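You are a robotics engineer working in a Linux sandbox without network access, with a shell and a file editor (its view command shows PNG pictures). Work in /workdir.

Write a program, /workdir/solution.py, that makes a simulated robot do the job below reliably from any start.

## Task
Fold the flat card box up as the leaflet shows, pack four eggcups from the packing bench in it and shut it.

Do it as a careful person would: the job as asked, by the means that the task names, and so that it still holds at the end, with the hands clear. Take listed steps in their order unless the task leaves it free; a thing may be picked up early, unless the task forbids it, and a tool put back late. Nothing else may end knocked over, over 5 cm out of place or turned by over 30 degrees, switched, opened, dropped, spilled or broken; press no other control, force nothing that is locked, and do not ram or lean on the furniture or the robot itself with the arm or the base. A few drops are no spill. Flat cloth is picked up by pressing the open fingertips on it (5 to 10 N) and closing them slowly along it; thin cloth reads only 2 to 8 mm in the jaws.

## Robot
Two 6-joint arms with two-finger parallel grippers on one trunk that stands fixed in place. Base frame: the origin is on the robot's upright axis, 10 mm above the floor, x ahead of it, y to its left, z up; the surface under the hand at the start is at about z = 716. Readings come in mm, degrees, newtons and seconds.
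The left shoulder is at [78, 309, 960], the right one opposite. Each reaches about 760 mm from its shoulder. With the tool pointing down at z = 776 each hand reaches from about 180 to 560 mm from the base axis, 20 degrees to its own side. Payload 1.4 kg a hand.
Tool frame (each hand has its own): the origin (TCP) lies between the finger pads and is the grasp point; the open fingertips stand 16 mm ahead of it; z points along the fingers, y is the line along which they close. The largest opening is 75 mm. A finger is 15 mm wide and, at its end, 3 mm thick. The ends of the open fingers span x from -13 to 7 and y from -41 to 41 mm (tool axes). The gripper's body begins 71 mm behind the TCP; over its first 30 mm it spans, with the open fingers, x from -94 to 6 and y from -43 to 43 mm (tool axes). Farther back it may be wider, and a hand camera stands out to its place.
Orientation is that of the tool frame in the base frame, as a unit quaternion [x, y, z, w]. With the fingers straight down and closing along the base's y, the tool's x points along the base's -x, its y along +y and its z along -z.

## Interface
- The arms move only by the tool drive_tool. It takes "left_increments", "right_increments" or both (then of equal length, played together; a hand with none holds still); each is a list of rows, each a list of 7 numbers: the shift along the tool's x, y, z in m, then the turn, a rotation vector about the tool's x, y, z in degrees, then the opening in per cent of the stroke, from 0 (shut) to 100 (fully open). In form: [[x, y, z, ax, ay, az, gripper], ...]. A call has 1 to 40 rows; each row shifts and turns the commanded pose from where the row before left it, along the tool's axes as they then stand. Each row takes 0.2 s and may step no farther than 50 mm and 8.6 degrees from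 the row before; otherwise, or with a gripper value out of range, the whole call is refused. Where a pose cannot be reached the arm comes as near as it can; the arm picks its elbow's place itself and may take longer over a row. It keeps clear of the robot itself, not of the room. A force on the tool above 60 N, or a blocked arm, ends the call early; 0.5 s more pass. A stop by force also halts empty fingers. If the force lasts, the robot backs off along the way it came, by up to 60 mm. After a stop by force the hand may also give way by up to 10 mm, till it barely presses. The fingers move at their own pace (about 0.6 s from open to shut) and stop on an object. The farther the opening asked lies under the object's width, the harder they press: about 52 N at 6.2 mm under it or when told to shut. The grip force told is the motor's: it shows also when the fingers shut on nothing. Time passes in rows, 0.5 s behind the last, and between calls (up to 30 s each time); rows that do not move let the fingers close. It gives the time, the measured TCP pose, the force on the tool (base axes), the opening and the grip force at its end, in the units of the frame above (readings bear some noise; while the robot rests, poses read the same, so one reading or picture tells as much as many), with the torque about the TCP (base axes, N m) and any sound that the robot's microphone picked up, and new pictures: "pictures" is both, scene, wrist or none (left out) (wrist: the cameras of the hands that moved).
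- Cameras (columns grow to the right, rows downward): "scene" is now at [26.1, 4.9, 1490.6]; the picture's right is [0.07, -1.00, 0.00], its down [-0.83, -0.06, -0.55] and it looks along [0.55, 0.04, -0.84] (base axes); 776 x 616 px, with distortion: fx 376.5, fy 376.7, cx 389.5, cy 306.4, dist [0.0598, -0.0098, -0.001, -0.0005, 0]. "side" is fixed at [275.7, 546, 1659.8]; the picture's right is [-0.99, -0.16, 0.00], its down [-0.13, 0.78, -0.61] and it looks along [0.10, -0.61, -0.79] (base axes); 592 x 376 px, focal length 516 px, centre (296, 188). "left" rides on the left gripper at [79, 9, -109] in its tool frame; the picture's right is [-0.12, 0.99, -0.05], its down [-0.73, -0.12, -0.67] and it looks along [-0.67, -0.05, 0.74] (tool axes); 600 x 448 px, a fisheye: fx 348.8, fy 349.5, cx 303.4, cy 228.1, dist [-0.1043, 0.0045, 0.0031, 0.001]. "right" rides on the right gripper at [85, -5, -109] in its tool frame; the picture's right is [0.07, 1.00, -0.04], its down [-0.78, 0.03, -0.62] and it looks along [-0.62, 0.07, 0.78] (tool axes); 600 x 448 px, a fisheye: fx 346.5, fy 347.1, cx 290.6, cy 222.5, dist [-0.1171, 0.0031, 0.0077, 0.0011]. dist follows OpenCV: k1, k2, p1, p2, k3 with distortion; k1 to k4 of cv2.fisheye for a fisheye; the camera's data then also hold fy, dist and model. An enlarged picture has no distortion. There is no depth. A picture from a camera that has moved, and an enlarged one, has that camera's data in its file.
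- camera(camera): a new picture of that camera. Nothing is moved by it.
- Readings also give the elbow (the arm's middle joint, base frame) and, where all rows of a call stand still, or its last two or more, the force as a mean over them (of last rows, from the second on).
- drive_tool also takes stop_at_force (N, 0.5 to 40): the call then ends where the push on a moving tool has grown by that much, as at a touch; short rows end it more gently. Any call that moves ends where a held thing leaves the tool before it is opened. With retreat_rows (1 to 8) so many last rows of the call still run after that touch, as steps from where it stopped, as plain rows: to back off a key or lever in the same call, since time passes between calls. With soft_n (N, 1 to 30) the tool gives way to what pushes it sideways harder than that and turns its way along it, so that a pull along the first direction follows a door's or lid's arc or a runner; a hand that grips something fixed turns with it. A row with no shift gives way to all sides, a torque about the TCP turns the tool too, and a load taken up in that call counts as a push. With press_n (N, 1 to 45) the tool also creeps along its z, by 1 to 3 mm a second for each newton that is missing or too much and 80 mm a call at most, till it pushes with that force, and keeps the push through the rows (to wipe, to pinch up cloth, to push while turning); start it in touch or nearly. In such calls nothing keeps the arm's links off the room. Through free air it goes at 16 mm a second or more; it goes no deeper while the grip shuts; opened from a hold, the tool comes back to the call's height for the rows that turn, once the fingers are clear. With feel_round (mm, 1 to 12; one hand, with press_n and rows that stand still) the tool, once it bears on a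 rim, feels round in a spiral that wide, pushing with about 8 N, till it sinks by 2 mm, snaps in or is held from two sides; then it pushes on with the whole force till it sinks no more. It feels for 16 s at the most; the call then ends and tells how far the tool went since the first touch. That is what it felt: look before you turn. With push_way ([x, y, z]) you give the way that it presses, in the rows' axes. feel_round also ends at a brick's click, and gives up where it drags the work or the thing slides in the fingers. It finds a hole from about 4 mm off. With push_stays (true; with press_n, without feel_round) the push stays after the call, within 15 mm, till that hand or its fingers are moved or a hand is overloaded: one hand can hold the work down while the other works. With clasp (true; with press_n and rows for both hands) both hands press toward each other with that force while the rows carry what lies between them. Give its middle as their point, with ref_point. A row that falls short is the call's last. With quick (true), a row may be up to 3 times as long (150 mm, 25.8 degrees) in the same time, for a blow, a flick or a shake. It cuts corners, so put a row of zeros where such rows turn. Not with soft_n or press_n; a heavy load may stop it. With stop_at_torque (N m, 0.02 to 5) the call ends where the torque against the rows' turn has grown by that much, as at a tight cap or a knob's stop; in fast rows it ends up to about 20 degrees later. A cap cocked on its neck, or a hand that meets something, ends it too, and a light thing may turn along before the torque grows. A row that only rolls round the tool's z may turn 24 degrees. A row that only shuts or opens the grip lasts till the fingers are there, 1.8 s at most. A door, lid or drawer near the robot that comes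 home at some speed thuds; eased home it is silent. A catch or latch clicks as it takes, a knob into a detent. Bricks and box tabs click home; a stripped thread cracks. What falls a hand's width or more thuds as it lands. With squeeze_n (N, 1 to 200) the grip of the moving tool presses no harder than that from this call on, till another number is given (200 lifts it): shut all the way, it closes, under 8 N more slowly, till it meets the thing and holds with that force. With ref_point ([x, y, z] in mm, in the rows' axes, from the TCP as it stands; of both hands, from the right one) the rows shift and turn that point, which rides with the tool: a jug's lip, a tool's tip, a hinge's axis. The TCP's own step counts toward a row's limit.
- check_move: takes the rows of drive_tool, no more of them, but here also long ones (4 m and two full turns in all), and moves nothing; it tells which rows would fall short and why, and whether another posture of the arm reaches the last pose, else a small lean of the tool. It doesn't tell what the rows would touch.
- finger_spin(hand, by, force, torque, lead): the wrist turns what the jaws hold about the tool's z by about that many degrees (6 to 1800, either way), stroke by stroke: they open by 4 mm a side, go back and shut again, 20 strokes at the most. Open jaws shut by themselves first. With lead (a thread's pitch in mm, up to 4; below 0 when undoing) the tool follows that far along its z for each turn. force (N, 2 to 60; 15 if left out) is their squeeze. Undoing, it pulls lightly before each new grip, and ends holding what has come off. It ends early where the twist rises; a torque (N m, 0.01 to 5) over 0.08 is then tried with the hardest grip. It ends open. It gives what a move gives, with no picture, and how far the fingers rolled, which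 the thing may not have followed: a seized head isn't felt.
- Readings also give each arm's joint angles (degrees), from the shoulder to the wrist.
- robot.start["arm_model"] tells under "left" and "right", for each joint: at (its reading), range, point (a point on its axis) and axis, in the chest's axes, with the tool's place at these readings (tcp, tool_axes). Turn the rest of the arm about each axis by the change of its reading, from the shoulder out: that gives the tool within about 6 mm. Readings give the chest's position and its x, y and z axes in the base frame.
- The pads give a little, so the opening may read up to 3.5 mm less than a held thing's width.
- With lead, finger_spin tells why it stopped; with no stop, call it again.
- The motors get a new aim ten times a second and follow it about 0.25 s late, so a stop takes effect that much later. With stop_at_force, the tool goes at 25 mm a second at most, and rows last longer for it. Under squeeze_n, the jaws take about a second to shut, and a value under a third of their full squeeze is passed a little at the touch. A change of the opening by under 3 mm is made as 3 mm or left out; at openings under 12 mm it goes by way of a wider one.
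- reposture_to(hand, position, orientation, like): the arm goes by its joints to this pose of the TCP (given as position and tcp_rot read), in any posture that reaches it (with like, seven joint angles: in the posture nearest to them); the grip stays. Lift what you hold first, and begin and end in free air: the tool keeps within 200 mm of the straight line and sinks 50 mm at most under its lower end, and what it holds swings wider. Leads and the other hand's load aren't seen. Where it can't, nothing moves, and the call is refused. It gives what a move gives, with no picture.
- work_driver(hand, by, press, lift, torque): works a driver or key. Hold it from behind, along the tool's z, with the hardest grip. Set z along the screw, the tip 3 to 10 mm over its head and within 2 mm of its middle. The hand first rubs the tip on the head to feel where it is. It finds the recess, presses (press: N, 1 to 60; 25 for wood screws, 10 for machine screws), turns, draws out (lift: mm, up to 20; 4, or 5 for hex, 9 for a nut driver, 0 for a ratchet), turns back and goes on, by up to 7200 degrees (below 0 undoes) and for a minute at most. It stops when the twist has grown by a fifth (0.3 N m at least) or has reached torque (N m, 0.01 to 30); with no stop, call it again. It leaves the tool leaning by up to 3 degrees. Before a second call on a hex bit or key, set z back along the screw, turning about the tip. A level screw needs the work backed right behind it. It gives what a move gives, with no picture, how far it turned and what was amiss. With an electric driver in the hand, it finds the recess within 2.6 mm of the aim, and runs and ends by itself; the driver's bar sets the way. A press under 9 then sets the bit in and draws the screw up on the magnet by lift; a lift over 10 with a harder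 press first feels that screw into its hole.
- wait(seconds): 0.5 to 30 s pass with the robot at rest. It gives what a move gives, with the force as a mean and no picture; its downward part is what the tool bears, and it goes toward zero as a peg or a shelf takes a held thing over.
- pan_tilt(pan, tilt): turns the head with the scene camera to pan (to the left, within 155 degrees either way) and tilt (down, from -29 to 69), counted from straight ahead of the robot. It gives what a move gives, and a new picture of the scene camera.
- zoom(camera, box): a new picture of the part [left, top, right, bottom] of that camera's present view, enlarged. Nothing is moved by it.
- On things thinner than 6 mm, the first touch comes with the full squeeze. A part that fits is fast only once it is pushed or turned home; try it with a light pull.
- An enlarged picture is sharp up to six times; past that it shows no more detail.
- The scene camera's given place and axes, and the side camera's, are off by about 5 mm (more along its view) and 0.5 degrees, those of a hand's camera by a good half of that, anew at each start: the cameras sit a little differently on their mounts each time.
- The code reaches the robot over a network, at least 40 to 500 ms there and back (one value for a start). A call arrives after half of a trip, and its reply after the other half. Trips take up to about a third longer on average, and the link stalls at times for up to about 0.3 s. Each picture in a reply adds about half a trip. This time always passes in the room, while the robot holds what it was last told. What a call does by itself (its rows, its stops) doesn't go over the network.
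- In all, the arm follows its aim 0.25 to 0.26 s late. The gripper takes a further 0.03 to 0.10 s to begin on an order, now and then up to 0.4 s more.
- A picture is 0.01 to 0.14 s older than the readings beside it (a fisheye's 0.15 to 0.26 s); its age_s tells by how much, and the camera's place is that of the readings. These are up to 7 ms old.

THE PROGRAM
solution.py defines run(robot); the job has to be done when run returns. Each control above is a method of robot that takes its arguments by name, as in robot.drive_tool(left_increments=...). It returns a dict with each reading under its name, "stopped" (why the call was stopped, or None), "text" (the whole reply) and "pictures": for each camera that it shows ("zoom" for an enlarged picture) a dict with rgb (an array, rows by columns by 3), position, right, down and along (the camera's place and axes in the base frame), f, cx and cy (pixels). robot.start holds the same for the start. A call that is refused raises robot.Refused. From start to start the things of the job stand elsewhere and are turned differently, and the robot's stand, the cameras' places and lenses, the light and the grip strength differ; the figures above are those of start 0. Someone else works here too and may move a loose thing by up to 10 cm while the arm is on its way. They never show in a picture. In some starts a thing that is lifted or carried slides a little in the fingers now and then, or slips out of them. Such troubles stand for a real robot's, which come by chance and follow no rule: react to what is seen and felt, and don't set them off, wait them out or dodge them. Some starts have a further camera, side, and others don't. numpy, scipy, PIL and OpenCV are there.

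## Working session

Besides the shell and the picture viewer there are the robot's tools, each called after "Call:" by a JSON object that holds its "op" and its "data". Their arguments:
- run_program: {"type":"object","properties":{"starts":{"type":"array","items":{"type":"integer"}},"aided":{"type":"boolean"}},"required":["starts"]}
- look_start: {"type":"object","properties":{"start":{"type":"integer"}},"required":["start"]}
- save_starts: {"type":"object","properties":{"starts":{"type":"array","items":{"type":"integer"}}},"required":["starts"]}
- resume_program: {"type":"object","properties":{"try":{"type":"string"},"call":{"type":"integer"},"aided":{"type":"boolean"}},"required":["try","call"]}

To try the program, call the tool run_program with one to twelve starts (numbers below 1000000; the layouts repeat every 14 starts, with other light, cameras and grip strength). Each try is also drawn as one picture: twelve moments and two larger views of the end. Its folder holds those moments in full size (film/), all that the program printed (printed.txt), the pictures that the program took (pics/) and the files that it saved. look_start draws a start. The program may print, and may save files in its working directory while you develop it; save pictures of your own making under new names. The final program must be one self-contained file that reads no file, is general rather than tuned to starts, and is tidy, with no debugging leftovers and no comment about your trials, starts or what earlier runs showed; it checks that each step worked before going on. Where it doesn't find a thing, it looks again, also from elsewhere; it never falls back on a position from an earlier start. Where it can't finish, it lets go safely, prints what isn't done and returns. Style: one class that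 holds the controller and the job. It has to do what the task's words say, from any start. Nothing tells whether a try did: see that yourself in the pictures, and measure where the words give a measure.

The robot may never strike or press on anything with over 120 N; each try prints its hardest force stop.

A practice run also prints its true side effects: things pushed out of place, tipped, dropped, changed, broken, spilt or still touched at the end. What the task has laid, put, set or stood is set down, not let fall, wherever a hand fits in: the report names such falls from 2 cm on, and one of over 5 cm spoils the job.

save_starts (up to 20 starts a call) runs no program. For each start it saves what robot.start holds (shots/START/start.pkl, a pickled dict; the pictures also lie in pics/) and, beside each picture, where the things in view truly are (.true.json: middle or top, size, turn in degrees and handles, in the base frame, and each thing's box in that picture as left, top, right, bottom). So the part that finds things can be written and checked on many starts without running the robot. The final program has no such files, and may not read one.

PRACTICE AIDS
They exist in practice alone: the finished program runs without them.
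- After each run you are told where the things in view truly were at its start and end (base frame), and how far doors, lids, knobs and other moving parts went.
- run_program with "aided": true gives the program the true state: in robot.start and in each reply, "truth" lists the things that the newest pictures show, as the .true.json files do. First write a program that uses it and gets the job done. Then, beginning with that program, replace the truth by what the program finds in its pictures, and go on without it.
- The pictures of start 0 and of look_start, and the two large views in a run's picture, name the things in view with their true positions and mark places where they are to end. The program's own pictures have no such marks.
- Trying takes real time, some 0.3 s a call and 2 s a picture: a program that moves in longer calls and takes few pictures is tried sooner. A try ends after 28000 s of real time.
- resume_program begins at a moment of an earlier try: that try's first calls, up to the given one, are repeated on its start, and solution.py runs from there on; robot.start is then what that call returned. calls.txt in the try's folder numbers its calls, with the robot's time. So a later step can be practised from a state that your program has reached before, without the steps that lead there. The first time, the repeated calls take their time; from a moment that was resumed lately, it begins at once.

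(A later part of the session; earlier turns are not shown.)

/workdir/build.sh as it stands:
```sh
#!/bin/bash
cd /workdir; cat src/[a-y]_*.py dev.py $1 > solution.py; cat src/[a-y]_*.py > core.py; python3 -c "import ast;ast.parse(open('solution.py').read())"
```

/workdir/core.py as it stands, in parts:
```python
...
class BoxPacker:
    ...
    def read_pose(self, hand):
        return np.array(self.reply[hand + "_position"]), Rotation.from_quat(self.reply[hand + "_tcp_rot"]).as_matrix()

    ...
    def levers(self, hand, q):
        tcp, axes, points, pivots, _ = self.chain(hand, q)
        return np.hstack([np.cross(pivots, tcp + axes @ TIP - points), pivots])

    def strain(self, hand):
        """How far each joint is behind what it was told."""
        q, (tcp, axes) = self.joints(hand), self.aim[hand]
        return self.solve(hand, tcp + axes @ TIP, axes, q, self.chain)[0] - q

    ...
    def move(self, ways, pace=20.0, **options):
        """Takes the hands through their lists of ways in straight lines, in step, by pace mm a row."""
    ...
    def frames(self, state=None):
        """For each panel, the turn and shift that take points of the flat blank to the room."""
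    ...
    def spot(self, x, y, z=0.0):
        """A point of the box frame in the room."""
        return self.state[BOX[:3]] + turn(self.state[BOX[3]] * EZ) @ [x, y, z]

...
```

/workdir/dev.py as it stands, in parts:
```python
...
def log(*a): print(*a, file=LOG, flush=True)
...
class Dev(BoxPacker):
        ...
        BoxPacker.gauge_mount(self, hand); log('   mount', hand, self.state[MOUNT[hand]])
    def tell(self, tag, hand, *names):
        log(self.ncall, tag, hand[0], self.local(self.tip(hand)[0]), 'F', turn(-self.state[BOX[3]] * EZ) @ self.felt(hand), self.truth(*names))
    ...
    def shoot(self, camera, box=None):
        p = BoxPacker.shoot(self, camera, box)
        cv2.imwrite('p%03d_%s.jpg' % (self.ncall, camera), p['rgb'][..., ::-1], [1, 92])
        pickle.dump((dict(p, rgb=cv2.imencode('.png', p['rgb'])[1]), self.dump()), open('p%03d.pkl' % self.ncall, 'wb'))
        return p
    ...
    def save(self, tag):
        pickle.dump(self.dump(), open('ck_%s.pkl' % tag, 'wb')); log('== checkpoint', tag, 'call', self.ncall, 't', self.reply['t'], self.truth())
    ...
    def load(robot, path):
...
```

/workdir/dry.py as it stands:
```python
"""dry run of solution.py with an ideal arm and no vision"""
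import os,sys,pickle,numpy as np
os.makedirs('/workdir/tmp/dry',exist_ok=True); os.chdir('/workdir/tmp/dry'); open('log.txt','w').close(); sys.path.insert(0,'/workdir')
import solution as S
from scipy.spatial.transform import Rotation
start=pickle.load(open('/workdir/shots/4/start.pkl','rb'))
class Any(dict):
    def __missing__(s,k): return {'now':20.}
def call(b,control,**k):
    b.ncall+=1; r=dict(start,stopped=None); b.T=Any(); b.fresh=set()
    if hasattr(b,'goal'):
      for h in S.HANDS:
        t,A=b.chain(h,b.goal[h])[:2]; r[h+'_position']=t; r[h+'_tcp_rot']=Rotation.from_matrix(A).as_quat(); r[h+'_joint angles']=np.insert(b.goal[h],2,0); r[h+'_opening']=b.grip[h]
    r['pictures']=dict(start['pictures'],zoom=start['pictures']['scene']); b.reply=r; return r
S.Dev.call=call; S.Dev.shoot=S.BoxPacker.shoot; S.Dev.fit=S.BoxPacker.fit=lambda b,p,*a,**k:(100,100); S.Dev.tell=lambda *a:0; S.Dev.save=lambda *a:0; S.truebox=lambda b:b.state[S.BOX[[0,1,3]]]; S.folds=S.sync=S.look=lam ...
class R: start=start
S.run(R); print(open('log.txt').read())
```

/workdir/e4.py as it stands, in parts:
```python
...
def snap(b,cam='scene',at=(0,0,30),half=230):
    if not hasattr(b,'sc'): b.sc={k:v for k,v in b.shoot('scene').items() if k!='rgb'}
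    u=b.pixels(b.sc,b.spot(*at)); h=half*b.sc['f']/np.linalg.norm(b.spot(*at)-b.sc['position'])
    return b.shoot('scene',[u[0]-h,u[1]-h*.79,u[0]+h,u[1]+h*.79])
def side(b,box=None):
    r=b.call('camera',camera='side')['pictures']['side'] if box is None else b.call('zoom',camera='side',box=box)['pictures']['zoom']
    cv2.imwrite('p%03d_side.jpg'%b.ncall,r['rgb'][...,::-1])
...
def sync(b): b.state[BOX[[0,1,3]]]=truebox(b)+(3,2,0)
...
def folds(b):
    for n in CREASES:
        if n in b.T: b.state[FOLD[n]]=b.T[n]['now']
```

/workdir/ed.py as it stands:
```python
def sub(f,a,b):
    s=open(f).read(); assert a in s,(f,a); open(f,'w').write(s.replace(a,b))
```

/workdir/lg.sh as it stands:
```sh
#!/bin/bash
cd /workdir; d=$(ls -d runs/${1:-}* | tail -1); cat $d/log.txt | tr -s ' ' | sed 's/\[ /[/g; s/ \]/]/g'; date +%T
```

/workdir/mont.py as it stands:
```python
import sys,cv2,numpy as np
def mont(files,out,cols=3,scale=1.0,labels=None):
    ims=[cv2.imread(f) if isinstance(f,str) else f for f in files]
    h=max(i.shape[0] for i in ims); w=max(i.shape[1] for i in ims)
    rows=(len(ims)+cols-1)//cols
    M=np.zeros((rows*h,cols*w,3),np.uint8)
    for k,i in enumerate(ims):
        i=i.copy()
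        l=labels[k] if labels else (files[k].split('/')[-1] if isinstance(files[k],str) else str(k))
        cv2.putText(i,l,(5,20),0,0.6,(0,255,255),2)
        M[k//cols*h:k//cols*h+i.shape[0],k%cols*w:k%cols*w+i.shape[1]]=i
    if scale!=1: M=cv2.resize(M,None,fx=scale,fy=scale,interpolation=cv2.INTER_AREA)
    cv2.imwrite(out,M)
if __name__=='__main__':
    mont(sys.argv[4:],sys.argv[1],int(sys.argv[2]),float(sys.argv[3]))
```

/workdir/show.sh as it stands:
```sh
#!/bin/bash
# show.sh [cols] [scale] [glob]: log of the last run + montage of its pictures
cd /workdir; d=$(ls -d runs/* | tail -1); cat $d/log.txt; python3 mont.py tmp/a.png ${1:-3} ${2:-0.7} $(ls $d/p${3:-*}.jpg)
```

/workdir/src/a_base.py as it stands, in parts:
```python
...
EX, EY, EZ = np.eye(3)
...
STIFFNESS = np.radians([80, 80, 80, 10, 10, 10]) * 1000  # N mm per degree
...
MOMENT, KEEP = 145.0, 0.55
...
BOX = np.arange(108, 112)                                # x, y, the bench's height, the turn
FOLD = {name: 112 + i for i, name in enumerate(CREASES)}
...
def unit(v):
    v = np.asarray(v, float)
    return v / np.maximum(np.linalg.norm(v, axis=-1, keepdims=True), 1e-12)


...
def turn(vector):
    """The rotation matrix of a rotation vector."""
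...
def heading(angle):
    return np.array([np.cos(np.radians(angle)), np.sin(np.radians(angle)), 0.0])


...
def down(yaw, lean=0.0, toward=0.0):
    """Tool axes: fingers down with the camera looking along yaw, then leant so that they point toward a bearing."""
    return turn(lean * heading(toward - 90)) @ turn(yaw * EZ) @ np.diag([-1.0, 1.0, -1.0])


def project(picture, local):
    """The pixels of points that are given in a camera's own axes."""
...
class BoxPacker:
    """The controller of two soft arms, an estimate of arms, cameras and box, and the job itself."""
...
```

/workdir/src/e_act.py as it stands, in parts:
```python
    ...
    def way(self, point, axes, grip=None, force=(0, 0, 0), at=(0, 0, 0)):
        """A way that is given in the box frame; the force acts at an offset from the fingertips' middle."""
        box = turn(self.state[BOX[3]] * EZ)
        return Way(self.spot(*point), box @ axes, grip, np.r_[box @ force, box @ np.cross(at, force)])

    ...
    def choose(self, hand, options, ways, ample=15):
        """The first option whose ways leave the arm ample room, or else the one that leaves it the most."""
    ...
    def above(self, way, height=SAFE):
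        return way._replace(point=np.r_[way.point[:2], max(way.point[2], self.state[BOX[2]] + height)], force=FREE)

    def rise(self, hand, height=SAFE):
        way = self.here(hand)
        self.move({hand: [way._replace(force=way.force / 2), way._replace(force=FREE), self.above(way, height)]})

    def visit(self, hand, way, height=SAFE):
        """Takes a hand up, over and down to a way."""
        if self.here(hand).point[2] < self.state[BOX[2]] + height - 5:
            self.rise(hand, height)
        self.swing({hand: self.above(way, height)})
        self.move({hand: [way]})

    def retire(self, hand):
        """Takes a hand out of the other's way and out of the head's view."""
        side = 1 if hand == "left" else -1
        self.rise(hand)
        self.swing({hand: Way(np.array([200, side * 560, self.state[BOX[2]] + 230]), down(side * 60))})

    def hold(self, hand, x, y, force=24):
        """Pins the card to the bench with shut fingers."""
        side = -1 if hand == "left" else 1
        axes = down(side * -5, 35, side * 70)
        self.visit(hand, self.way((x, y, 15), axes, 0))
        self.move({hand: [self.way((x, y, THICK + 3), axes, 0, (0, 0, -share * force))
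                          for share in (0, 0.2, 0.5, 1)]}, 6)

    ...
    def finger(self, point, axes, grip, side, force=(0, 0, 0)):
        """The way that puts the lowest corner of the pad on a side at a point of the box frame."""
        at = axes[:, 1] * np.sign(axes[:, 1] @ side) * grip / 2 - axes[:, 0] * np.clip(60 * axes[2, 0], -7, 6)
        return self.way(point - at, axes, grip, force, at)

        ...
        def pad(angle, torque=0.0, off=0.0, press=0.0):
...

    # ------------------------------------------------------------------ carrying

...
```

Call:
{"op": "resume_program", "data": {"try": "031_start4", "call": 202, "aided": true}}

```text
start 4: the program ran to its end; ended at 514 s after 39 calls; force stops 0; side effects: cup box lid is still touched; picture: runs/032_start4/film.png
truly, at the start (base frame, mm): flat card box middle [351.0, -161.0, 718.0], turned 171.0 degrees; eggcup middle [532.0, 34.0, 735.0], turned -174.0 degrees; flat card box inside top [351.0, -163.0, 720.0], turned 171.0 degrees; eggcup middle [316.0, 134.0, 735.0], turned 69.0 degrees; eggcup middle [448.0, 103.0, 735.0], turned 138.0 degrees; eggcup middle [262.0, 31.0, 735.0], turned -32.0 degrees; flat card box right side middle [245.0, -144.0, 718.0], turned to -0.0 degrees (shut 90.0, open 0.0); flat card box inner wall middle [377.0, 7.0, 718.0], turned to -0.0 degrees (shut 90.0, open 0.0); flat card box wall top middle [373.0, -22.0, 718.0], turned to -0.0 degrees (shut 90.0, open 0.0); flat card box right back ear middle [228.0, -255.0, 718.0], turned to 0.0 degrees (shut 90.0, open 0.0); flat card box back wall middle [334.0, -272.0, 718.0], turned to -0.0 degrees (shut 90.0, open 0.0); flat card box right front ear middle [263.0, -33.0, 718.0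], turned to -0.0 degrees (shut 90.0, open 0.0); flat card box front wall middle [369.0, -50.0, 718.0], turned to -0.0 degrees (shut 90.0, open 0.0); flat card box left side middle [457.0, -178.0, 718.0], turned to -0.0 degrees (shut 90.0, open 0.0); flat card box left back ear middle [440.0, -288.0, 718.0], turned to 0.0 degrees (shut 90.0, open 0.0); flat card box left front ear middle [474.0, -66.0, 718.0], turned to -0.0 degrees (shut 90.0, open 0.0)
truly, at the end (base frame, mm): flat card box middle [392.0, -18.0, 718.0], turned 177.0 degrees; eggcup middle [474.0, 300.0, 735.0], turned 165.0 degrees; flat card box inside top [392.0, -20.0, 720.0], turned 177.0 degrees; eggcup middle [393.0, 322.0, 735.0], turned 106.0 degrees; eggcup middle [553.0, 268.0, 735.0], turned -147.0 degrees; eggcup middle [305.0, 321.0, 735.0], turned 25.0 degrees; flat card box lid middle [382.0, -237.0, 718.0], turned to 0.0 degrees (shut 90.0, open 0.0); flat card box back wall middle [387.0, -130.0, 718.0], turned to -0.0 degrees (shut 90.0, open 0.0); flat card box right lid wing middle [286.0, -236.0, 724.0], turned to 18.7 degrees (shut 90.0, open 0.0); flat card box left lid wing middle [477.0, -245.0, 726.0], turned to 22.4 degrees (shut 90.0, open 0.0); flat card box right back ear middle [298.0, -125.0, 742.0], turned to -1.1 degrees (shut 90.0, open 0.0); flat card box left back ear middle [476.0, -134.0, 742.0], turned to -1.4 degrees (shut 90.0, open 0.0); flat card box lid flap middle [377.0, -338.0, 726.0], turned to 21.5 degrees (shut 90.0, open 0.0); flat card box right side middle [304.0, -14.0, 743.0], turned to 74.0 degrees (shut 90.0, open 0.0); flat card box left side middle [481.0, -22.0, 743.0], turned to 74.2 degrees (shut 90.0, open 0.0); flat card box front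 wall middle [398.0, 94.0, 718.0], turned to 0.0 degrees (shut 90.0, open 0.0)
truly, parts that move: flat card box right side turns from 90 (shut) to 0 (open) degrees: -0 at the start, -0 to 140.8 on the way, 74 at the end; flat card box inner wall turns from 90 (shut) to 0 (open) degrees: -0 at the start, -0 to 43.9 on the way, 19 at the end; flat card box wall top turns from 90 (shut) to 0 (open) degrees: -0 at the start, -0 to 10.9 on the way, 2.1 at the end; flat card box right back ear turns from 90 (shut) to 0 (open) degrees: 0 at the start, -12.2 to 0 on the way, -1.1 at the end; flat card box back wall turns from 90 (shut) to 0 (open) degrees: -0 at the start, -0.1 to 0.2 on the way, -0 at the end; flat card box right front ear turns from 90 (shut) to 0 (open) degrees: -0 at the start, -12.3 to -0 on the way, -1.1 at the end; flat card box front wall turns from 90 (shut) to 0 (open) degrees: -0 at the start, -0.1 to -0 on the way, 0 at the end; flat card box left side turns from 90 (shut) to 0 (open) degrees: -0 at the start, -0 to 139.4 on the way, 74.2 at the end
```

```bash
cd /workdir && ./lg.sh
```

```text
 choose right (1, 0, 0) room 10 elbow11
210 pinch u 50.2 v -1 z -4.7 Fu -0.5 Fv 0.2 Fz -30.6 g 60.2 13 T[400 -16 718 -3 t0] FS=0.1
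211 a 20 u 47.2 v -0 z 11.9 Fu -1.6 Fv 0.1 Fz -28.4 g 59.1 7 T[400 -16 718 -3 t0] FS=19.1
212 a 52 u 33.2 v 0 z 34.3 Fu -4.9 Fv -0.1 Fz -26.9 g 51.7 6 T[399 -16 718 -3 t0] FS=47.5
214 off u 51.3 v -0 z 55.3 Fu -0.3 Fv 0.0 Fz 0.6 g 74.8 0 T[393 -17 718 -3 t0] FS=20.1
 choose right (1, 30, -40) room 14 
222 torque 145 u -1.5 v -42 z 39.6 Fu -4.3 Fv 0.7 Fz -2.6 g 50.1 2 T[393 -17 718 -3 t0] FS=92.8 FFE=0.0
223 torque 176 u -6.4 v -42 z 38.7 Fu -4.9 Fv 0.2 Fz -1.5 g 50.1 2 T[393 -17 718 -3 t0] FS=100.3 FFE=0.0
224 bent u -26.0 v -41 z 25.2 Fu -3.8 Fv -0.6 Fz -11.3 g 50.1 2 T[393 -17 718 -3 t0] FS=139.4 FFE=-9.5
225 off u 19.6 v -40 z 33.7 Fu -0.2 Fv -0.5 Fz 0.7 g 49.7 0 T[393 -17 718 -3 t0] FS=74.3 FFE=-1.4
 choose right (-1, 30, -40) room 14 
230 torque 145 u -3.1 v 42 z 39.2 Fu -4.5 Fv -0.5 Fz -3.2 g 50.1 2 T[393 -17 718 -3 t0] NS=96.7 NFE=-0.0
231 torque 169 u -5.9 v 41 z 39.2 Fu -4.9 Fv -0.8 Fz -3.9 g 50.1 2 T[393 -17 718 -3 t0] NS=100.9 NFE=-0.0
232 bent u -29.5 v 40 z 26.6 Fu -3.0 Fv -0.8 Fz -14.9 g 50.1 2 T[393 -17 718 -3 t0] NS=140.8 NFE=-12.3
233 off u 22.9 v 41 z 32.5 Fu 0.1 Fv 0.5 Fz 0.9 g 49.7 0 T[393 -17 718 -3 t0] NS=74.1 NFE=-1.1
== checkpoint c call 235 t 496.1 T[393 -17 718 -3 t0] rim=2.1 inner=19.0 flap=21.5? FS=74.3 FFE=-1.4 FBE=-1.4 FW=22.4? NS=74.0 NFE=-1.1 NBE=-1.1 NW=18.7?
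 >> 241 stops so far: 1
 >> 241 stopped in row 9 (left hand): the arm was blocked (hand on something outside); the commanded pose is now the measured one
Traceback (most recent call last):
 File "solution.py", line 727, in hold
 self.move({hand: [self.way((x, y, THICK + 3), axes, 0, (0, 0, -share * force))
 ~~~~~~~~~^^^^^^^^^^^^^^^^^^^^^^^^^^^^^^^^^^^^^^^^^^^^^^^^^^^^^^^^^^^^^^^^^^^^^
 File "solution.py", line 399, in move
 self.play(tracks, **options)
 ~~~~~~~~~^^^^^^^^^^^^^^^^^^^
 File "solution.py", line 941, in play
 BoxPacker.play(self, tracks, **o)
 ~~~~~~~~~~~~~~^^^^^^^^^^^^^^^^^^^
 File "solution.py", line 372, in play
 raise RuntimeError(f"a move was cut short: {trouble}")
RuntimeError: a move was cut short: stopped in row 9 (left hand): the arm was blocked (hand on something outside); the commanded pose is now the measured one

18:00:21
```

```bash
cd /workdir && python3 - <<'E'
from ed import sub
sub('src/e_act.py','''    # ------------------------------------------------------------------ carrying''','''    def tuck(self, hand, across, along, top=160):
        """One finger takes an ear round its crease, while the other backs the side from outside."""
        side = self.state[FOLD["far side" if across > 0 else "near side"]]
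        out, ahead = across * EX, along * EY
        crease = out * (78 + 48 * heading(side)[0]) + 83 * ahead + 24 * EZ

        def jaws(axes, angle, push=0.0, off=0.0):
            c, s = heading(angle)[:2]
            inner = 4 - 40 * s + 5 * c + off
            outer = max(inner, np.interp(angle, (120, top), (16, 2)))
            return self.finger(crease + inner * out + (40 * c + 5 * s + 15) * ahead, axes, outer - inner, -out,
                               -push * (c * out + s * ahead) * np.interp(angle, (130, top), (1, 0)))

        axes = self.choose(hand, [turn(-roll * EY) @ down(-90 * along, tilt, -90 * along)
                                  for roll in (0, 8, 16) for tilt in (30, 38, 22)],
                           lambda a: [self.above(jaws(a, 0, off=14)), jaws(a, 90), jaws(a, top)], 6)
        self.visit(hand, jaws(axes, 0, off=14))
        self.move({hand: [jaws(axes, a, 1) for a in np.linspace(0, 90, 9)]}, 10)
        self.pad("90", hand, crease[:2], 90 - 90 * across, -1)
        self.move({hand: [jaws(axes, a, 1) for a in np.linspace(100, top, 7)]}, 10)
        self.pad("top", hand, crease[:2], 90 - 90 * across, -1)
        self.move({hand: [jaws(axes, a, (a - 80) / (top - 80)) for a in np.linspace(top, 70, 10)]}, 10)
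        self.pad("off", hand, crease[:2], 90 - 90 * across, -1)
        self.rise(hand)

    # ------------------------------------------------------------------ carrying''')
sub('src/e_act.py','''        self.visit(hand, self.way((x, y, 15), axes, 0))
''','''        self.visit(hand, self.way((x, y, 15), axes, 0))
        force = min(force, 22 / np.abs(self.levers(hand, self.goal[hand])[:, 2] / STIFFNESS).max())
''')
sub('dev.py',"    def tell(","""    def hold(self, hand, *a):
        BoxPacker.hold(self, hand, *a); log('   hold', self.force[hand][2].round(), self.strain(hand))
    def tell(""")
E
cat > e5.py <<'E'
def main(robot):
    b=Dev.load(robot,'/workdir/runs/032_start4/ck_c.pkl'); log(b.strain('left'), b.aim['left'][0]-b.read_pose('left')[0])
    for h,al,e in (('right',-1,'back'),('left',1,'front')):
        if h=='left': b.retire('left'); b.hold('right',0,-30,24)
        for s,n in ((1,'far'),(-1,'near')):
            b.watch=(n+' side',n+' '+e+' ear')
            b.tuck(h,s,al); b.shoot(h); sync(b); folds(b)
    snap(b); b.save('d')
E
./build.sh "e4.py e5.py" && python3 dry.py | cut -c1-160 | grep -v " u "
```

```text
[-0.2  8.8  4.6  9.2 15.8 -4.8] [-80.2  93.8 -80.1]
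   choose right yaw 90 lean 30 toward 90 room 13 
   choose right yaw 90 lean 30 toward 90 room 14 
   hold -24.0 [-0.2  7.6  3.9 10.6 13.5 -3.5]
   choose left yaw -90 lean 30 toward -90 room 13 
   choose left yaw -90 lean 30 toward -90 room 14 
```

Call:
{"op": "resume_program", "data": {"try": "032_start4", "call": 235, "aided": true}}

```text
start 4: the program ran to its end; ended at 572 s after 35 calls; force stops 0; side effects: cup box is still touched; cup box left back ear is still touched; picture: runs/033_start4/film.png
truly, at the start (base frame, mm): flat card box middle [351.0, -161.0, 718.0], turned 171.0 degrees; eggcup middle [532.0, 34.0, 735.0], turned -174.0 degrees; flat card box inside top [351.0, -163.0, 720.0], turned 171.0 degrees; eggcup middle [316.0, 134.0, 735.0], turned 69.0 degrees; eggcup middle [448.0, 103.0, 735.0], turned 138.0 degrees; eggcup middle [262.0, 31.0, 735.0], turned -32.0 degrees; flat card box right side middle [245.0, -144.0, 718.0], turned to -0.0 degrees (shut 90.0, open 0.0); flat card box inner wall middle [377.0, 7.0, 718.0], turned to -0.0 degrees (shut 90.0, open 0.0); flat card box wall top middle [373.0, -22.0, 718.0], turned to -0.0 degrees (shut 90.0, open 0.0); flat card box right back ear middle [228.0, -255.0, 718.0], turned to 0.0 degrees (shut 90.0, open 0.0); flat card box back wall middle [334.0, -272.0, 718.0], turned to -0.0 degrees (shut 90.0, open 0.0); flat card box right front ear middle [263.0, -33.0, 718.0], turned to -0.0 degrees (shut 90.0, open 0.0); flat card box front wall middle [369.0, -50.0, 718.0], turned to -0.0 degrees (shut 90.0, open 0.0); flat card box left side middle [457.0, -178.0, 718.0], turned to -0.0 degrees (shut 90.0, open 0.0); flat card box left back ear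 middle [440.0, -288.0, 718.0], turned to 0.0 degrees (shut 90.0, open 0.0); flat card box left front ear middle [474.0, -66.0, 718.0], turned to -0.0 degrees (shut 90.0, open 0.0)
truly, at the end (base frame, mm): flat card box middle [402.0, -18.0, 718.0], turned 179.0 degrees; eggcup middle [474.0, 300.0, 735.0], turned 165.0 degrees; flat card box inside top [402.0, -20.0, 720.0], turned 179.0 degrees; eggcup middle [393.0, 322.0, 735.0], turned 106.0 degrees; eggcup middle [553.0, 268.0, 735.0], turned -147.0 degrees; eggcup middle [305.0, 321.0, 735.0], turned 25.0 degrees; flat card box right front ear middle [340.0, 68.0, 753.0], turned to 86.7 degrees (shut 90.0, open 0.0); flat card box right back ear middle [335.0, -104.0, 753.0], turned to 82.7 degrees (shut 90.0, open 0.0); flat card box back wall middle [399.0, -131.0, 718.0], turned to 0.0 degrees (shut 90.0, open 0.0); flat card box left back ear middle [457.0, -109.0, 747.0], turned to 78.8 degrees (shut 90.0, open 0.0); flat card box right side middle [311.0, -16.0, 742.0], turned to 67.5 degrees (shut 90.0, open 0.0); flat card box left side middle [487.0, -20.0, 743.0], turned to 81.4 degrees (shut 90.0, open 0.0); flat card box front wall middle [405.0, 94.0, 718.0], turned to 0.0 degrees (shut 90.0, open 0.0); flat card box wall top middle [405.0, 123.0, 718.0], turned to 2.1 degrees (shut 90.0, open 0.0); flat card box inner wall middle [406.0, 149.0, 727.0], turned to 19.0 degrees (shut 90.0, open 0.0); flat card box left front ear middle [461.0, 69.0, 748.0], turned to 79.8 degrees (shut 90.0, open 0.0)
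truly, parts that move: flat card box right side turns from 90 (shut) to 0 (open) degrees: -0 at the start, -0 to 140.8 on the way, 67.5 at the end; flat card box inner wall turns from 90 (shut) to 0 (open) degrees: -0 at the start, -0 to 19.1 on the way, 19 at the end; flat card box wall top turns from 90 (shut) to 0 (open) degrees: -0 at the start, -0 to 2.1 on the way, 2.1 at the end; flat card box right back ear turns from 90 (shut) to 0 (open) degrees: 0 at the start, -12.2 to 160.7 on the way, 82.7 at the end; flat card box back wall turns from 90 (shut) to 0 (open) degrees: -0 at the start, -0 to 0.2 on the way, 0 at the end; flat card box right front ear turns from 90 (shut) to 0 (open) degrees: -0 at the start, -12.3 to 166 on the way, 86.7 at the end; flat card box front wall turns from 90 (shut) to 0 (open) degrees: -0 at the start, -0 to -0 on the way, 0 at the end; flat card box left side turns from 90 (shut) to 0 (open) degrees: -0 at the start, -0 to 139.4 on the way, 81.4 at the end
```

```bash
cd /workdir && ./lg.sh; ./show.sh 1 1 '*scene' >/dev/null
```

```text
[-0.2 8.8 4.6 9.2 15.8 -4.8] [-80.2 93.8 -80.1]
 choose right yaw 90 lean 30 toward 90 room 13 
238 90 u -37.8 v -19 z 26.3 Fu 0.7 Fv 1.4 Fz -2.2 g 53.2 0 T[393 -17 718 -3 t0] FS=78.9 FBE=84.0
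239 top u -11.6 v 13 z 25.0 Fu 0.1 Fv 1.8 Fz -2.0 g 16.1 1 T[393 -17 718 -3 t0] FS=74.0 FBE=161.8
240 off u -35.6 v -36 z 21.9 Fu -0.0 Fv -0.1 Fz -0.2 g 48.0 0 T[393 -17 718 -3 t0] FS=70.0 FBE=83.8
 choose right yaw 90 lean 30 toward 90 room 14 
245 90 u -42.3 v 17 z 27.9 Fu 0.5 Fv -1.3 Fz -2.3 g 50.7 0 T[393 -17 718 -3 t0] NS=84.8 NBE=84.1
246 top u -13.5 v -15 z 21.4 Fu 0.1 Fv -1.1 Fz -1.4 g 16.6 1 T[393 -17 718 -3 t0] NS=78.2 NBE=160.7
247 off u -29.6 v 35 z 23.4 Fu 0.0 Fv -0.0 Fz -0.4 g 48.2 0 T[393 -17 718 -3 t0] NS=70.7 NBE=82.9
 hold -24.0 [-0.2 7.3 3. 9.4 12.2 -3.]
 choose left yaw -90 lean 30 toward -90 room 14 
257 90 u -37.4 v 21 z 25.6 Fu 0.5 Fv -1.5 Fz -2.1 g 50.6 0 T[402 -18 718 -1 t0] FS=81.3 FFE=80.3
258 top u -14.2 v -12 z 23.3 Fu 0.2 Fv -1.6 Fz -2.1 g 16.4 1 T[402 -18 718 -1 t0] FS=81.7 FFE=154.5
259 off u -31.5 v 35 z 21.0 Fu -0.0 Fv -0.0 Fz 0.0 g 47.5 0 T[402 -18 718 -1 t0] FS=81.8 FFE=79.8
 choose left yaw -90 lean 30 toward -90 room 14 
264 90 u -41.8 v -17 z 27.3 Fu 0.8 Fv 0.5 Fz 0.4 g 50.3 0 T[402 -18 718 -1 t0] NS=83.4 NFE=84.7
265 top u -7.4 v 9 z 22.7 Fu -0.8 Fv 2.7 Fz -4.8 g 16.2 2 T[402 -18 718 -1 t0] NS=67.5 NFE=166.0
266 off u -32.8 v -34 z 22.4 Fu 0.4 Fv -0.3 Fz 0.3 g 47.8 0 T[402 -18 718 -1 t0] NS=67.5 NFE=86.7
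== checkpoint d call 270 t 571.4 T[402 -18 718 -1 t0] rim=2.1 inner=19.0 flap=21.5? FS=81.4 FFE=79.8 FBE=78.8 FW=22.4? NS=67.5 NFE=86.7 NBE=82.7 NW=18.7?
18:04:39
```

```bash
cd /workdir && python3 - <<'E'
from ed import sub
sub('src/e_act.py','''    # ------------------------------------------------------------------ carrying''','''    def card(self, name, point, **folds):
        """Where a point of the flat blank would be in the box frame with these folds, and its panel's axes."""
        state = self.state.copy()
        state[BOX], state[[FOLD[crease] for crease in folds]] = 0, list(folds.values())
        axes, shift = self.frames(state)[name]
        return axes @ point + shift, axes

    def roll_front(self, hand="left"):
        """One finger raises the front wall and rolls the inner wall over it; then the jaws pinch both."""
        def jaws(tilt, front, roll, share=1.0, off=0.0):
            rim = np.interp(roll, (20, 40, 55, 140, 180), (2, 9, 13, 96, 92))
            folds = dict(front=front, rim=rim, inner=roll - rim)
            edge, _ = self.card("inner", (0, 191.4, 0), **folds)
            face, wall = self.card("inner", (0, 178, 0), **folds)
            point = (face if front + roll > 90 else edge - 13.4 * EZ) - np.interp(roll, (80, 100), (3, 0)) * EY
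            point[1:] = point[1] + off, max(point[2], 4)
            force = MOMENT / 37 * wall[:, 2] if front >= 90 else MOMENT / 95 * unit([0, -1, max(0, 0.7 - front / 100)])
            grip = np.interp(roll, (40, 75, 105, 130), (0, 104, 104, 89)) - point[1]
            axes = turn(-np.interp(roll, (40, 100), (12, 0)) * EX) @ down(0, tilt, 0)
            return self.finger(point, axes, max(grip, 0), -EY, share * force * np.interp(roll, (110, 160), (1, 0)))

        tilt = self.choose(hand, (10, 20, 30), lambda t: [jaws(t, 0, 20), jaws(t, 90, 60), jaws(t, 90, 180)], 6)
        self.visit(hand, jaws(tilt, 0, 20, 0, 10))
        self.move({hand: [jaws(tilt, 0, 20, 0)] + [jaws(tilt, a, min(40, 25 + a)) for a in range(0, 41, 4)]}, 8)
        self.pad("f40", hand, (0, 86.5), 90, -1)
        self.move({hand: [jaws(tilt, a, 40) for a in range(44, 90, 4)]}, 8)
        self.pad("f88", hand, (0, 86.5), 90, -1)
        for first in range(44, 180, 28):
            self.move({hand: [jaws(tilt, 90, a) for a in range(first, first + 25, 6)]}, 8)
            self.pad("r %d" % (first + 24), hand, (0, 86.5), 90, -1)
            side(self, (200, 110, 340, 200))
        self.move({hand: [jaws(tilt, 90, 180)._replace(grip=0)] * 3})
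        self.pad("shut", hand, (0, 86.5), 90, -1)
        self.move({hand: [jaws(tilt, 90, 180)._replace(grip=30)] * 3})
        self.pad("open", hand, (0, 86.5), 90, -1)

    # ------------------------------------------------------------------ carrying''')
sub('e4.py','def side(b,box=None):\n','''def side(b,at=(0,0,30),half=130):
    P=b.robot.start['pictures']['side'] if 'side' in b.robot.start.get('pictures',{}) else pickle.load(open('/workdir/shots/4/start.pkl','rb'))['pictures']['side']
    v=np.array([P['right'],P['down'],P['along']])@(b.spot(*at)-P['position']); u=project(P,v); h=half*P['f']/v[2]; box=[int(x) for x in (u[0]-h,u[1]-h*.63,u[0]+h,u[1]+h*.63)]
''')
sub('src/e_act.py','side(self, (200, 110, 340, 200))','self.shoot("right")')
E
cat > e5.py <<'E'
def main(robot):
    b=Dev.load(robot,'/workdir/runs/033_start4/ck_d.pkl')
    b.watch=('front','rim','inner','far side','far front ear','near side','near front ear')
    b.roll_front(); b.rise('left'); b.shoot('right')
    b.save('e')
E
./build.sh "e4.py e5.py" && python3 dry.py | cut -c1-160 
```

```text
   choose left 10 room 7 box7
273 f40 u 51.0 v 0 z 71.5 Fu -1.6 Fv 0.0 Fz 0.5 g 0.0 0 
274 f88 u -20.8 v 0 z 86.6 Fu -1.6 Fv 0.0 Fz 0.1 g 0.0 0 
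275 r 68 u -36.4 v -0 z 73.5 Fu -1.6 Fv -0.0 Fz -3.8 g 33.0 0 
277 r 96 u -40.1 v -0 z 55.7 Fu 0.5 Fv -0.0 Fz -4.1 g 56.8 0 
279 r 124 u -36.3 v -0 z 37.3 Fu 1.7 Fv -0.0 Fz -2.5 g 41.1 0 
281 r 152 u -24.2 v -0 z 24.0 Fu 0.6 Fv -0.0 Fz -0.3 g 26.0 0 
283 r 180 u -8.1 v -0 z 19.1 Fu -0.0 Fv -0.0 Fz -0.0 g 10.5 0 
285 shut u -2.9 v -0 z 19.1 Fu -0.0 Fv -0.0 Fz -0.0 g 0.0 0 
286 open u -17.9 v -0 z 19.1 Fu -0.0 Fv -0.0 Fz -0.0 g 30.0 0 
```

Call:
{"op": "resume_program", "data": {"try": "033_start4", "call": 270, "aided": true}}

```text
start 4: the program ran to its end; ended at 600 s after 18 calls; force stops 0; side effects: cup box is still touched; cup box inner is still touched; cup box left back ear is still touched; picture: runs/034_start4/film.png
truly, at the start (base frame, mm): flat card box middle [351.0, -161.0, 718.0], turned 171.0 degrees; eggcup middle [532.0, 34.0, 735.0], turned -174.0 degrees; flat card box inside top [351.0, -163.0, 720.0], turned 171.0 degrees; eggcup middle [316.0, 134.0, 735.0], turned 69.0 degrees; eggcup middle [448.0, 103.0, 735.0], turned 138.0 degrees; eggcup middle [262.0, 31.0, 735.0], turned -32.0 degrees; flat card box right side middle [245.0, -144.0, 718.0], turned to -0.0 degrees (shut 90.0, open 0.0); flat card box inner wall middle [377.0, 7.0, 718.0], turned to -0.0 degrees (shut 90.0, open 0.0); flat card box wall top middle [373.0, -22.0, 718.0], turned to -0.0 degrees (shut 90.0, open 0.0); flat card box right back ear middle [228.0, -255.0, 718.0], turned to 0.0 degrees (shut 90.0, open 0.0); flat card box back wall middle [334.0, -272.0, 718.0], turned to -0.0 degrees (shut 90.0, open 0.0); flat card box right front ear middle [263.0, -33.0, 718.0], turned to -0.0 degrees (shut 90.0, open 0.0); flat card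 box front wall middle [369.0, -50.0, 718.0], turned to -0.0 degrees (shut 90.0, open 0.0); flat card box left side middle [457.0, -178.0, 718.0], turned to -0.0 degrees (shut 90.0, open 0.0); flat card box left back ear middle [440.0, -288.0, 718.0], turned to 0.0 degrees (shut 90.0, open 0.0); flat card box left front ear middle [474.0, -66.0, 718.0], turned to -0.0 degrees (shut 90.0, open 0.0)
truly, at the end (base frame, mm): flat card box middle [402.0, -19.0, 718.0], turned 179.0 degrees; eggcup middle [474.0, 300.0, 735.0], turned 165.0 degrees; flat card box inside top [402.0, -20.0, 720.0], turned 179.0 degrees; eggcup middle [393.0, 322.0, 735.0], turned 106.0 degrees; eggcup middle [553.0, 268.0, 735.0], turned -147.0 degrees; eggcup middle [305.0, 321.0, 735.0], turned 25.0 degrees; flat card box inner wall middle [404.0, 51.0, 792.0], turned to 36.8 degrees (shut 90.0, open 0.0); flat card box wall top middle [404.0, 71.0, 772.0], turned to 17.3 degrees (shut 90.0, open 0.0); flat card box front wall middle [404.0, 70.0, 744.0], turned to 86.1 degrees (shut 90.0, open 0.0); flat card box right back ear middle [339.0, -104.0, 750.0], turned to 82.7 degrees (shut 90.0, open 0.0); flat card box back wall middle [400.0, -131.0, 718.0], turned to 0.0 degrees (shut 90.0, open 0.0); flat card box left front ear middle [461.0, 64.0, 748.0], turned to 88.8 degrees (shut 90.0, open 0.0); flat card box right side middle [314.0, -17.0, 743.0], turned to 74.7 degrees (shut 90.0, open 0.0); flat card box right front ear middle [344.0, 67.0, 750.0], turned to 88.4 degrees (shut 90.0, open 0.0); flat card box left back ear middle [458.0, -109.0, 748.0], turned to 78.5 degrees (shut 90.0, open 0.0); flat card box left side middle [488.0, -20.0, 743.0], turned to 80.6 degrees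 (shut 90.0, open 0.0)
truly, parts that move: flat card box right side turns from 90 (shut) to 0 (open) degrees: -0 at the start, -0 to 84.8 on the way, 74.7 at the end; flat card box inner wall turns from 90 (shut) to 0 (open) degrees: -0 at the start, -0 to 60 on the way, 36.8 at the end; flat card box wall top turns from 90 (shut) to 0 (open) degrees: -0 at the start, -0 to 30.9 on the way, 17.3 at the end; flat card box right back ear turns from 90 (shut) to 0 (open) degrees: 0 at the start, -1.1 to 160.7 on the way, 82.7 at the end; flat card box back wall turns from 90 (shut) to 0 (open) degrees: -0 at the start, -0 to -0 on the way, 0 at the end; flat card box right front ear turns from 90 (shut) to 0 (open) degrees: -0 at the start, -1.1 to 166 on the way, 88.4 at the end; flat card box front wall turns from 90 (shut) to 0 (open) degrees: -0 at the start, -0 to 96.5 on the way, 86.1 at the end; flat card box left side turns from 90 (shut) to 0 (open) degrees: -0 at the start, -0 to 81.8 on the way, 80.6 at the end
```

```bash
cd /workdir && ./lg.sh; ./show.sh 3 0.75 >/dev/null
```

```text
 choose left 10 room 7 box7
273 f40 u 50.8 v 3 z 69.8 Fu -1.5 Fv -0.3 Fz 0.2 g 0.0 39 T[402 -18 718 -1 t0] front=37.0 rim=10.6 inner=35.0 FS=81.4 FFE=79.8 NS=67.5 NFE=86.7
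274 f88 u -23.9 v 1 z 87.8 Fu -1.1 Fv -0.1 Fz 0.4 g 0.0 38 T[402 -18 718 -1 t0] front=90.2 rim=8.5 inner=30.4 FS=81.4 FFE=90.4 NS=67.5 NFE=95.0
275 r 68 u -41.2 v -1 z 75.0 Fu -1.1 Fv -0.2 Fz -4.0 g 32.8 0 T[402 -18 718 -1 t0] front=93.1 rim=18.0 inner=47.4 FS=81.4 FFE=113.2 NS=69.7 NFE=108.1
277 r 96 u -47.8 v -1 z 69.1 Fu 1.0 Fv -0.9 Fz -9.3 g 57.1 1 T[402 -18 718 -1 t0] front=94.5 rim=19.5 inner=54.2 FS=81.2 FFE=128.4 NS=72.2 NFE=113.8
279 r 124 u -49.9 v -1 z 64.6 Fu 2.1 Fv -1.9 Fz -13.2 g 41.5 1 T[402 -18 718 -1 t0] front=96.5 rim=18.6 inner=59.6 FS=80.9 FFE=146.9 NS=74.8 NFE=119.0
281 r 152 u -40.6 v -2 z 63.1 Fu 0.4 Fv -2.8 Fz -16.1 g 26.7 1 T[402 -18 718 -1 t0] front=96.0 rim=20.8 inner=59.9 FS=80.7 FFE=140.8 NS=75.8 NFE=120.5
283 r 180 u -25.1 v -2 z 61.4 Fu -0.0 Fv -2.9 Fz -16.1 g 10.4 0 T[402 -18 718 -1 t0] front=95.6 rim=26.1 inner=56.1 FS=80.6 FFE=137.1 NS=76.7 NFE=122.2
285 shut u -15.3 v -3 z 60.5 Fu -0.4 Fv -2.6 Fz -15.9 g 0.0 35 T[402 -18 718 -1 t0] front=95.6 rim=29.1 inner=53.7 FS=80.6 FFE=137.0 NS=77.2 NFE=123.9
286 open u -25.1 v -3 z 59.3 Fu -0.8 Fv -2.3 Fz -15.0 g 29.8 0 T[402 -19 718 -1 t0] front=94.4 rim=30.9 inner=57.5 FS=80.6 FFE=124.4 NS=80.1 NFE=122.2
== checkpoint e call 288 t 599.4 T[402 -19 718 -1 t0] front=86.1 rim=17.3 inner=36.8 flap=21.5? FS=80.6 FFE=88.8 FBE=78.5 FW=22.4? NS=74.7 NFE=88.4 NBE=82.7 NW=18.7?
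18:09:05
```

View /workdir/tmp/a.png

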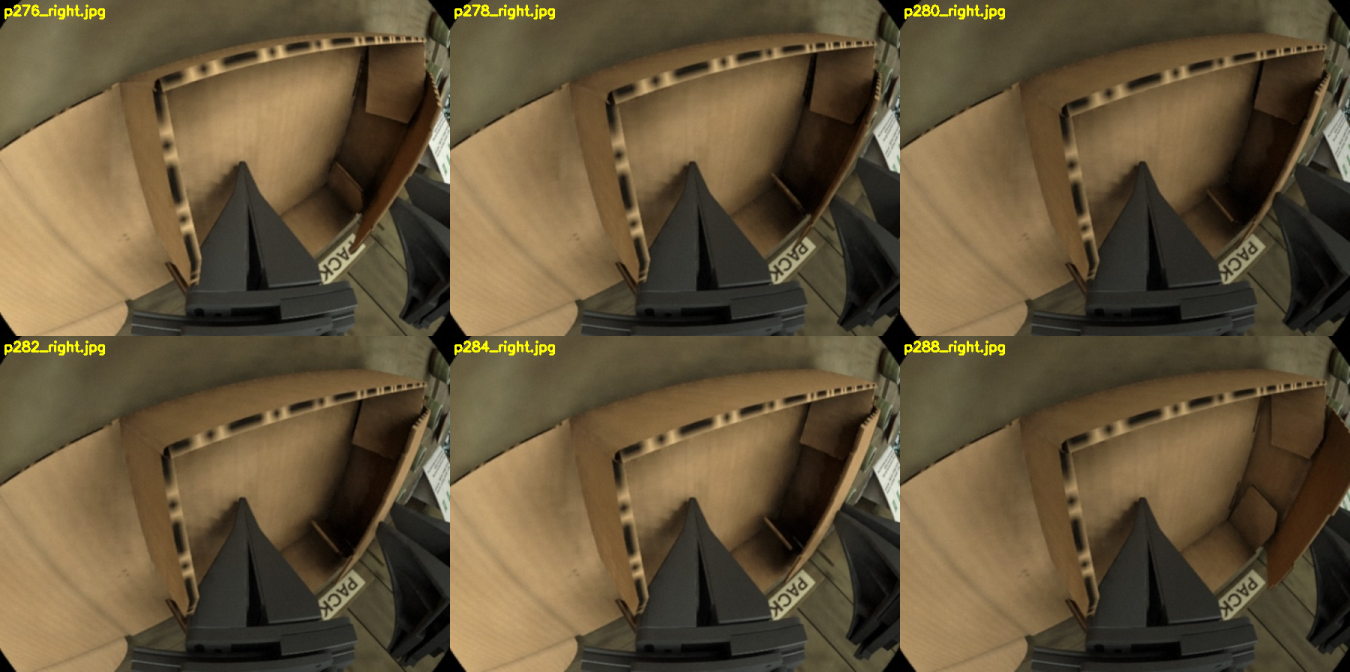

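```bash
cd /workdir && ls && wc -l src/* *.py
```

```text
a1.py
a10.py
a2.py
a3.py
a4.py
a5.py
a6.py
a7.py
a8.py
a9.py
build.sh
cal4.npy
core.py
dev.py
dry.py
e1.py
e2.py
e3.py
e4.py
e5.py
e6.py
ed.py
flat.py
geo.py
lg.sh
lib0.py
mont.py
o1.py
o2.py
opt.py
pics
runs
shots
show.sh
solution.py
src
start0
tmp
   198 src/a_base.py
   132 src/b_kin.py
    98 src/c_move.py
   208 src/d_see.py
   279 src/e_act.py
    14 src/f_job.py
    25 a1.py
    11 a10.py
    25 a2.py
    15 a3.py
     8 a4.py
    19 a5.py
    32 a6.py
    18 a7.py
    11 a8.py
     6 a9.py
   929 core.py
    79 dev.py
    17 dry.py
    24 e1.py
    16 e2.py
    18 e3.py
    26 e4.py
     5 e5.py
    14 e6.py
     2 ed.py
    49 flat.py
    15 geo.py
    75 lib0.py
    15 mont.py
     6 o1.py
    10 o2.py
    52 opt.py
  1039 solution.py
  3490 total
```

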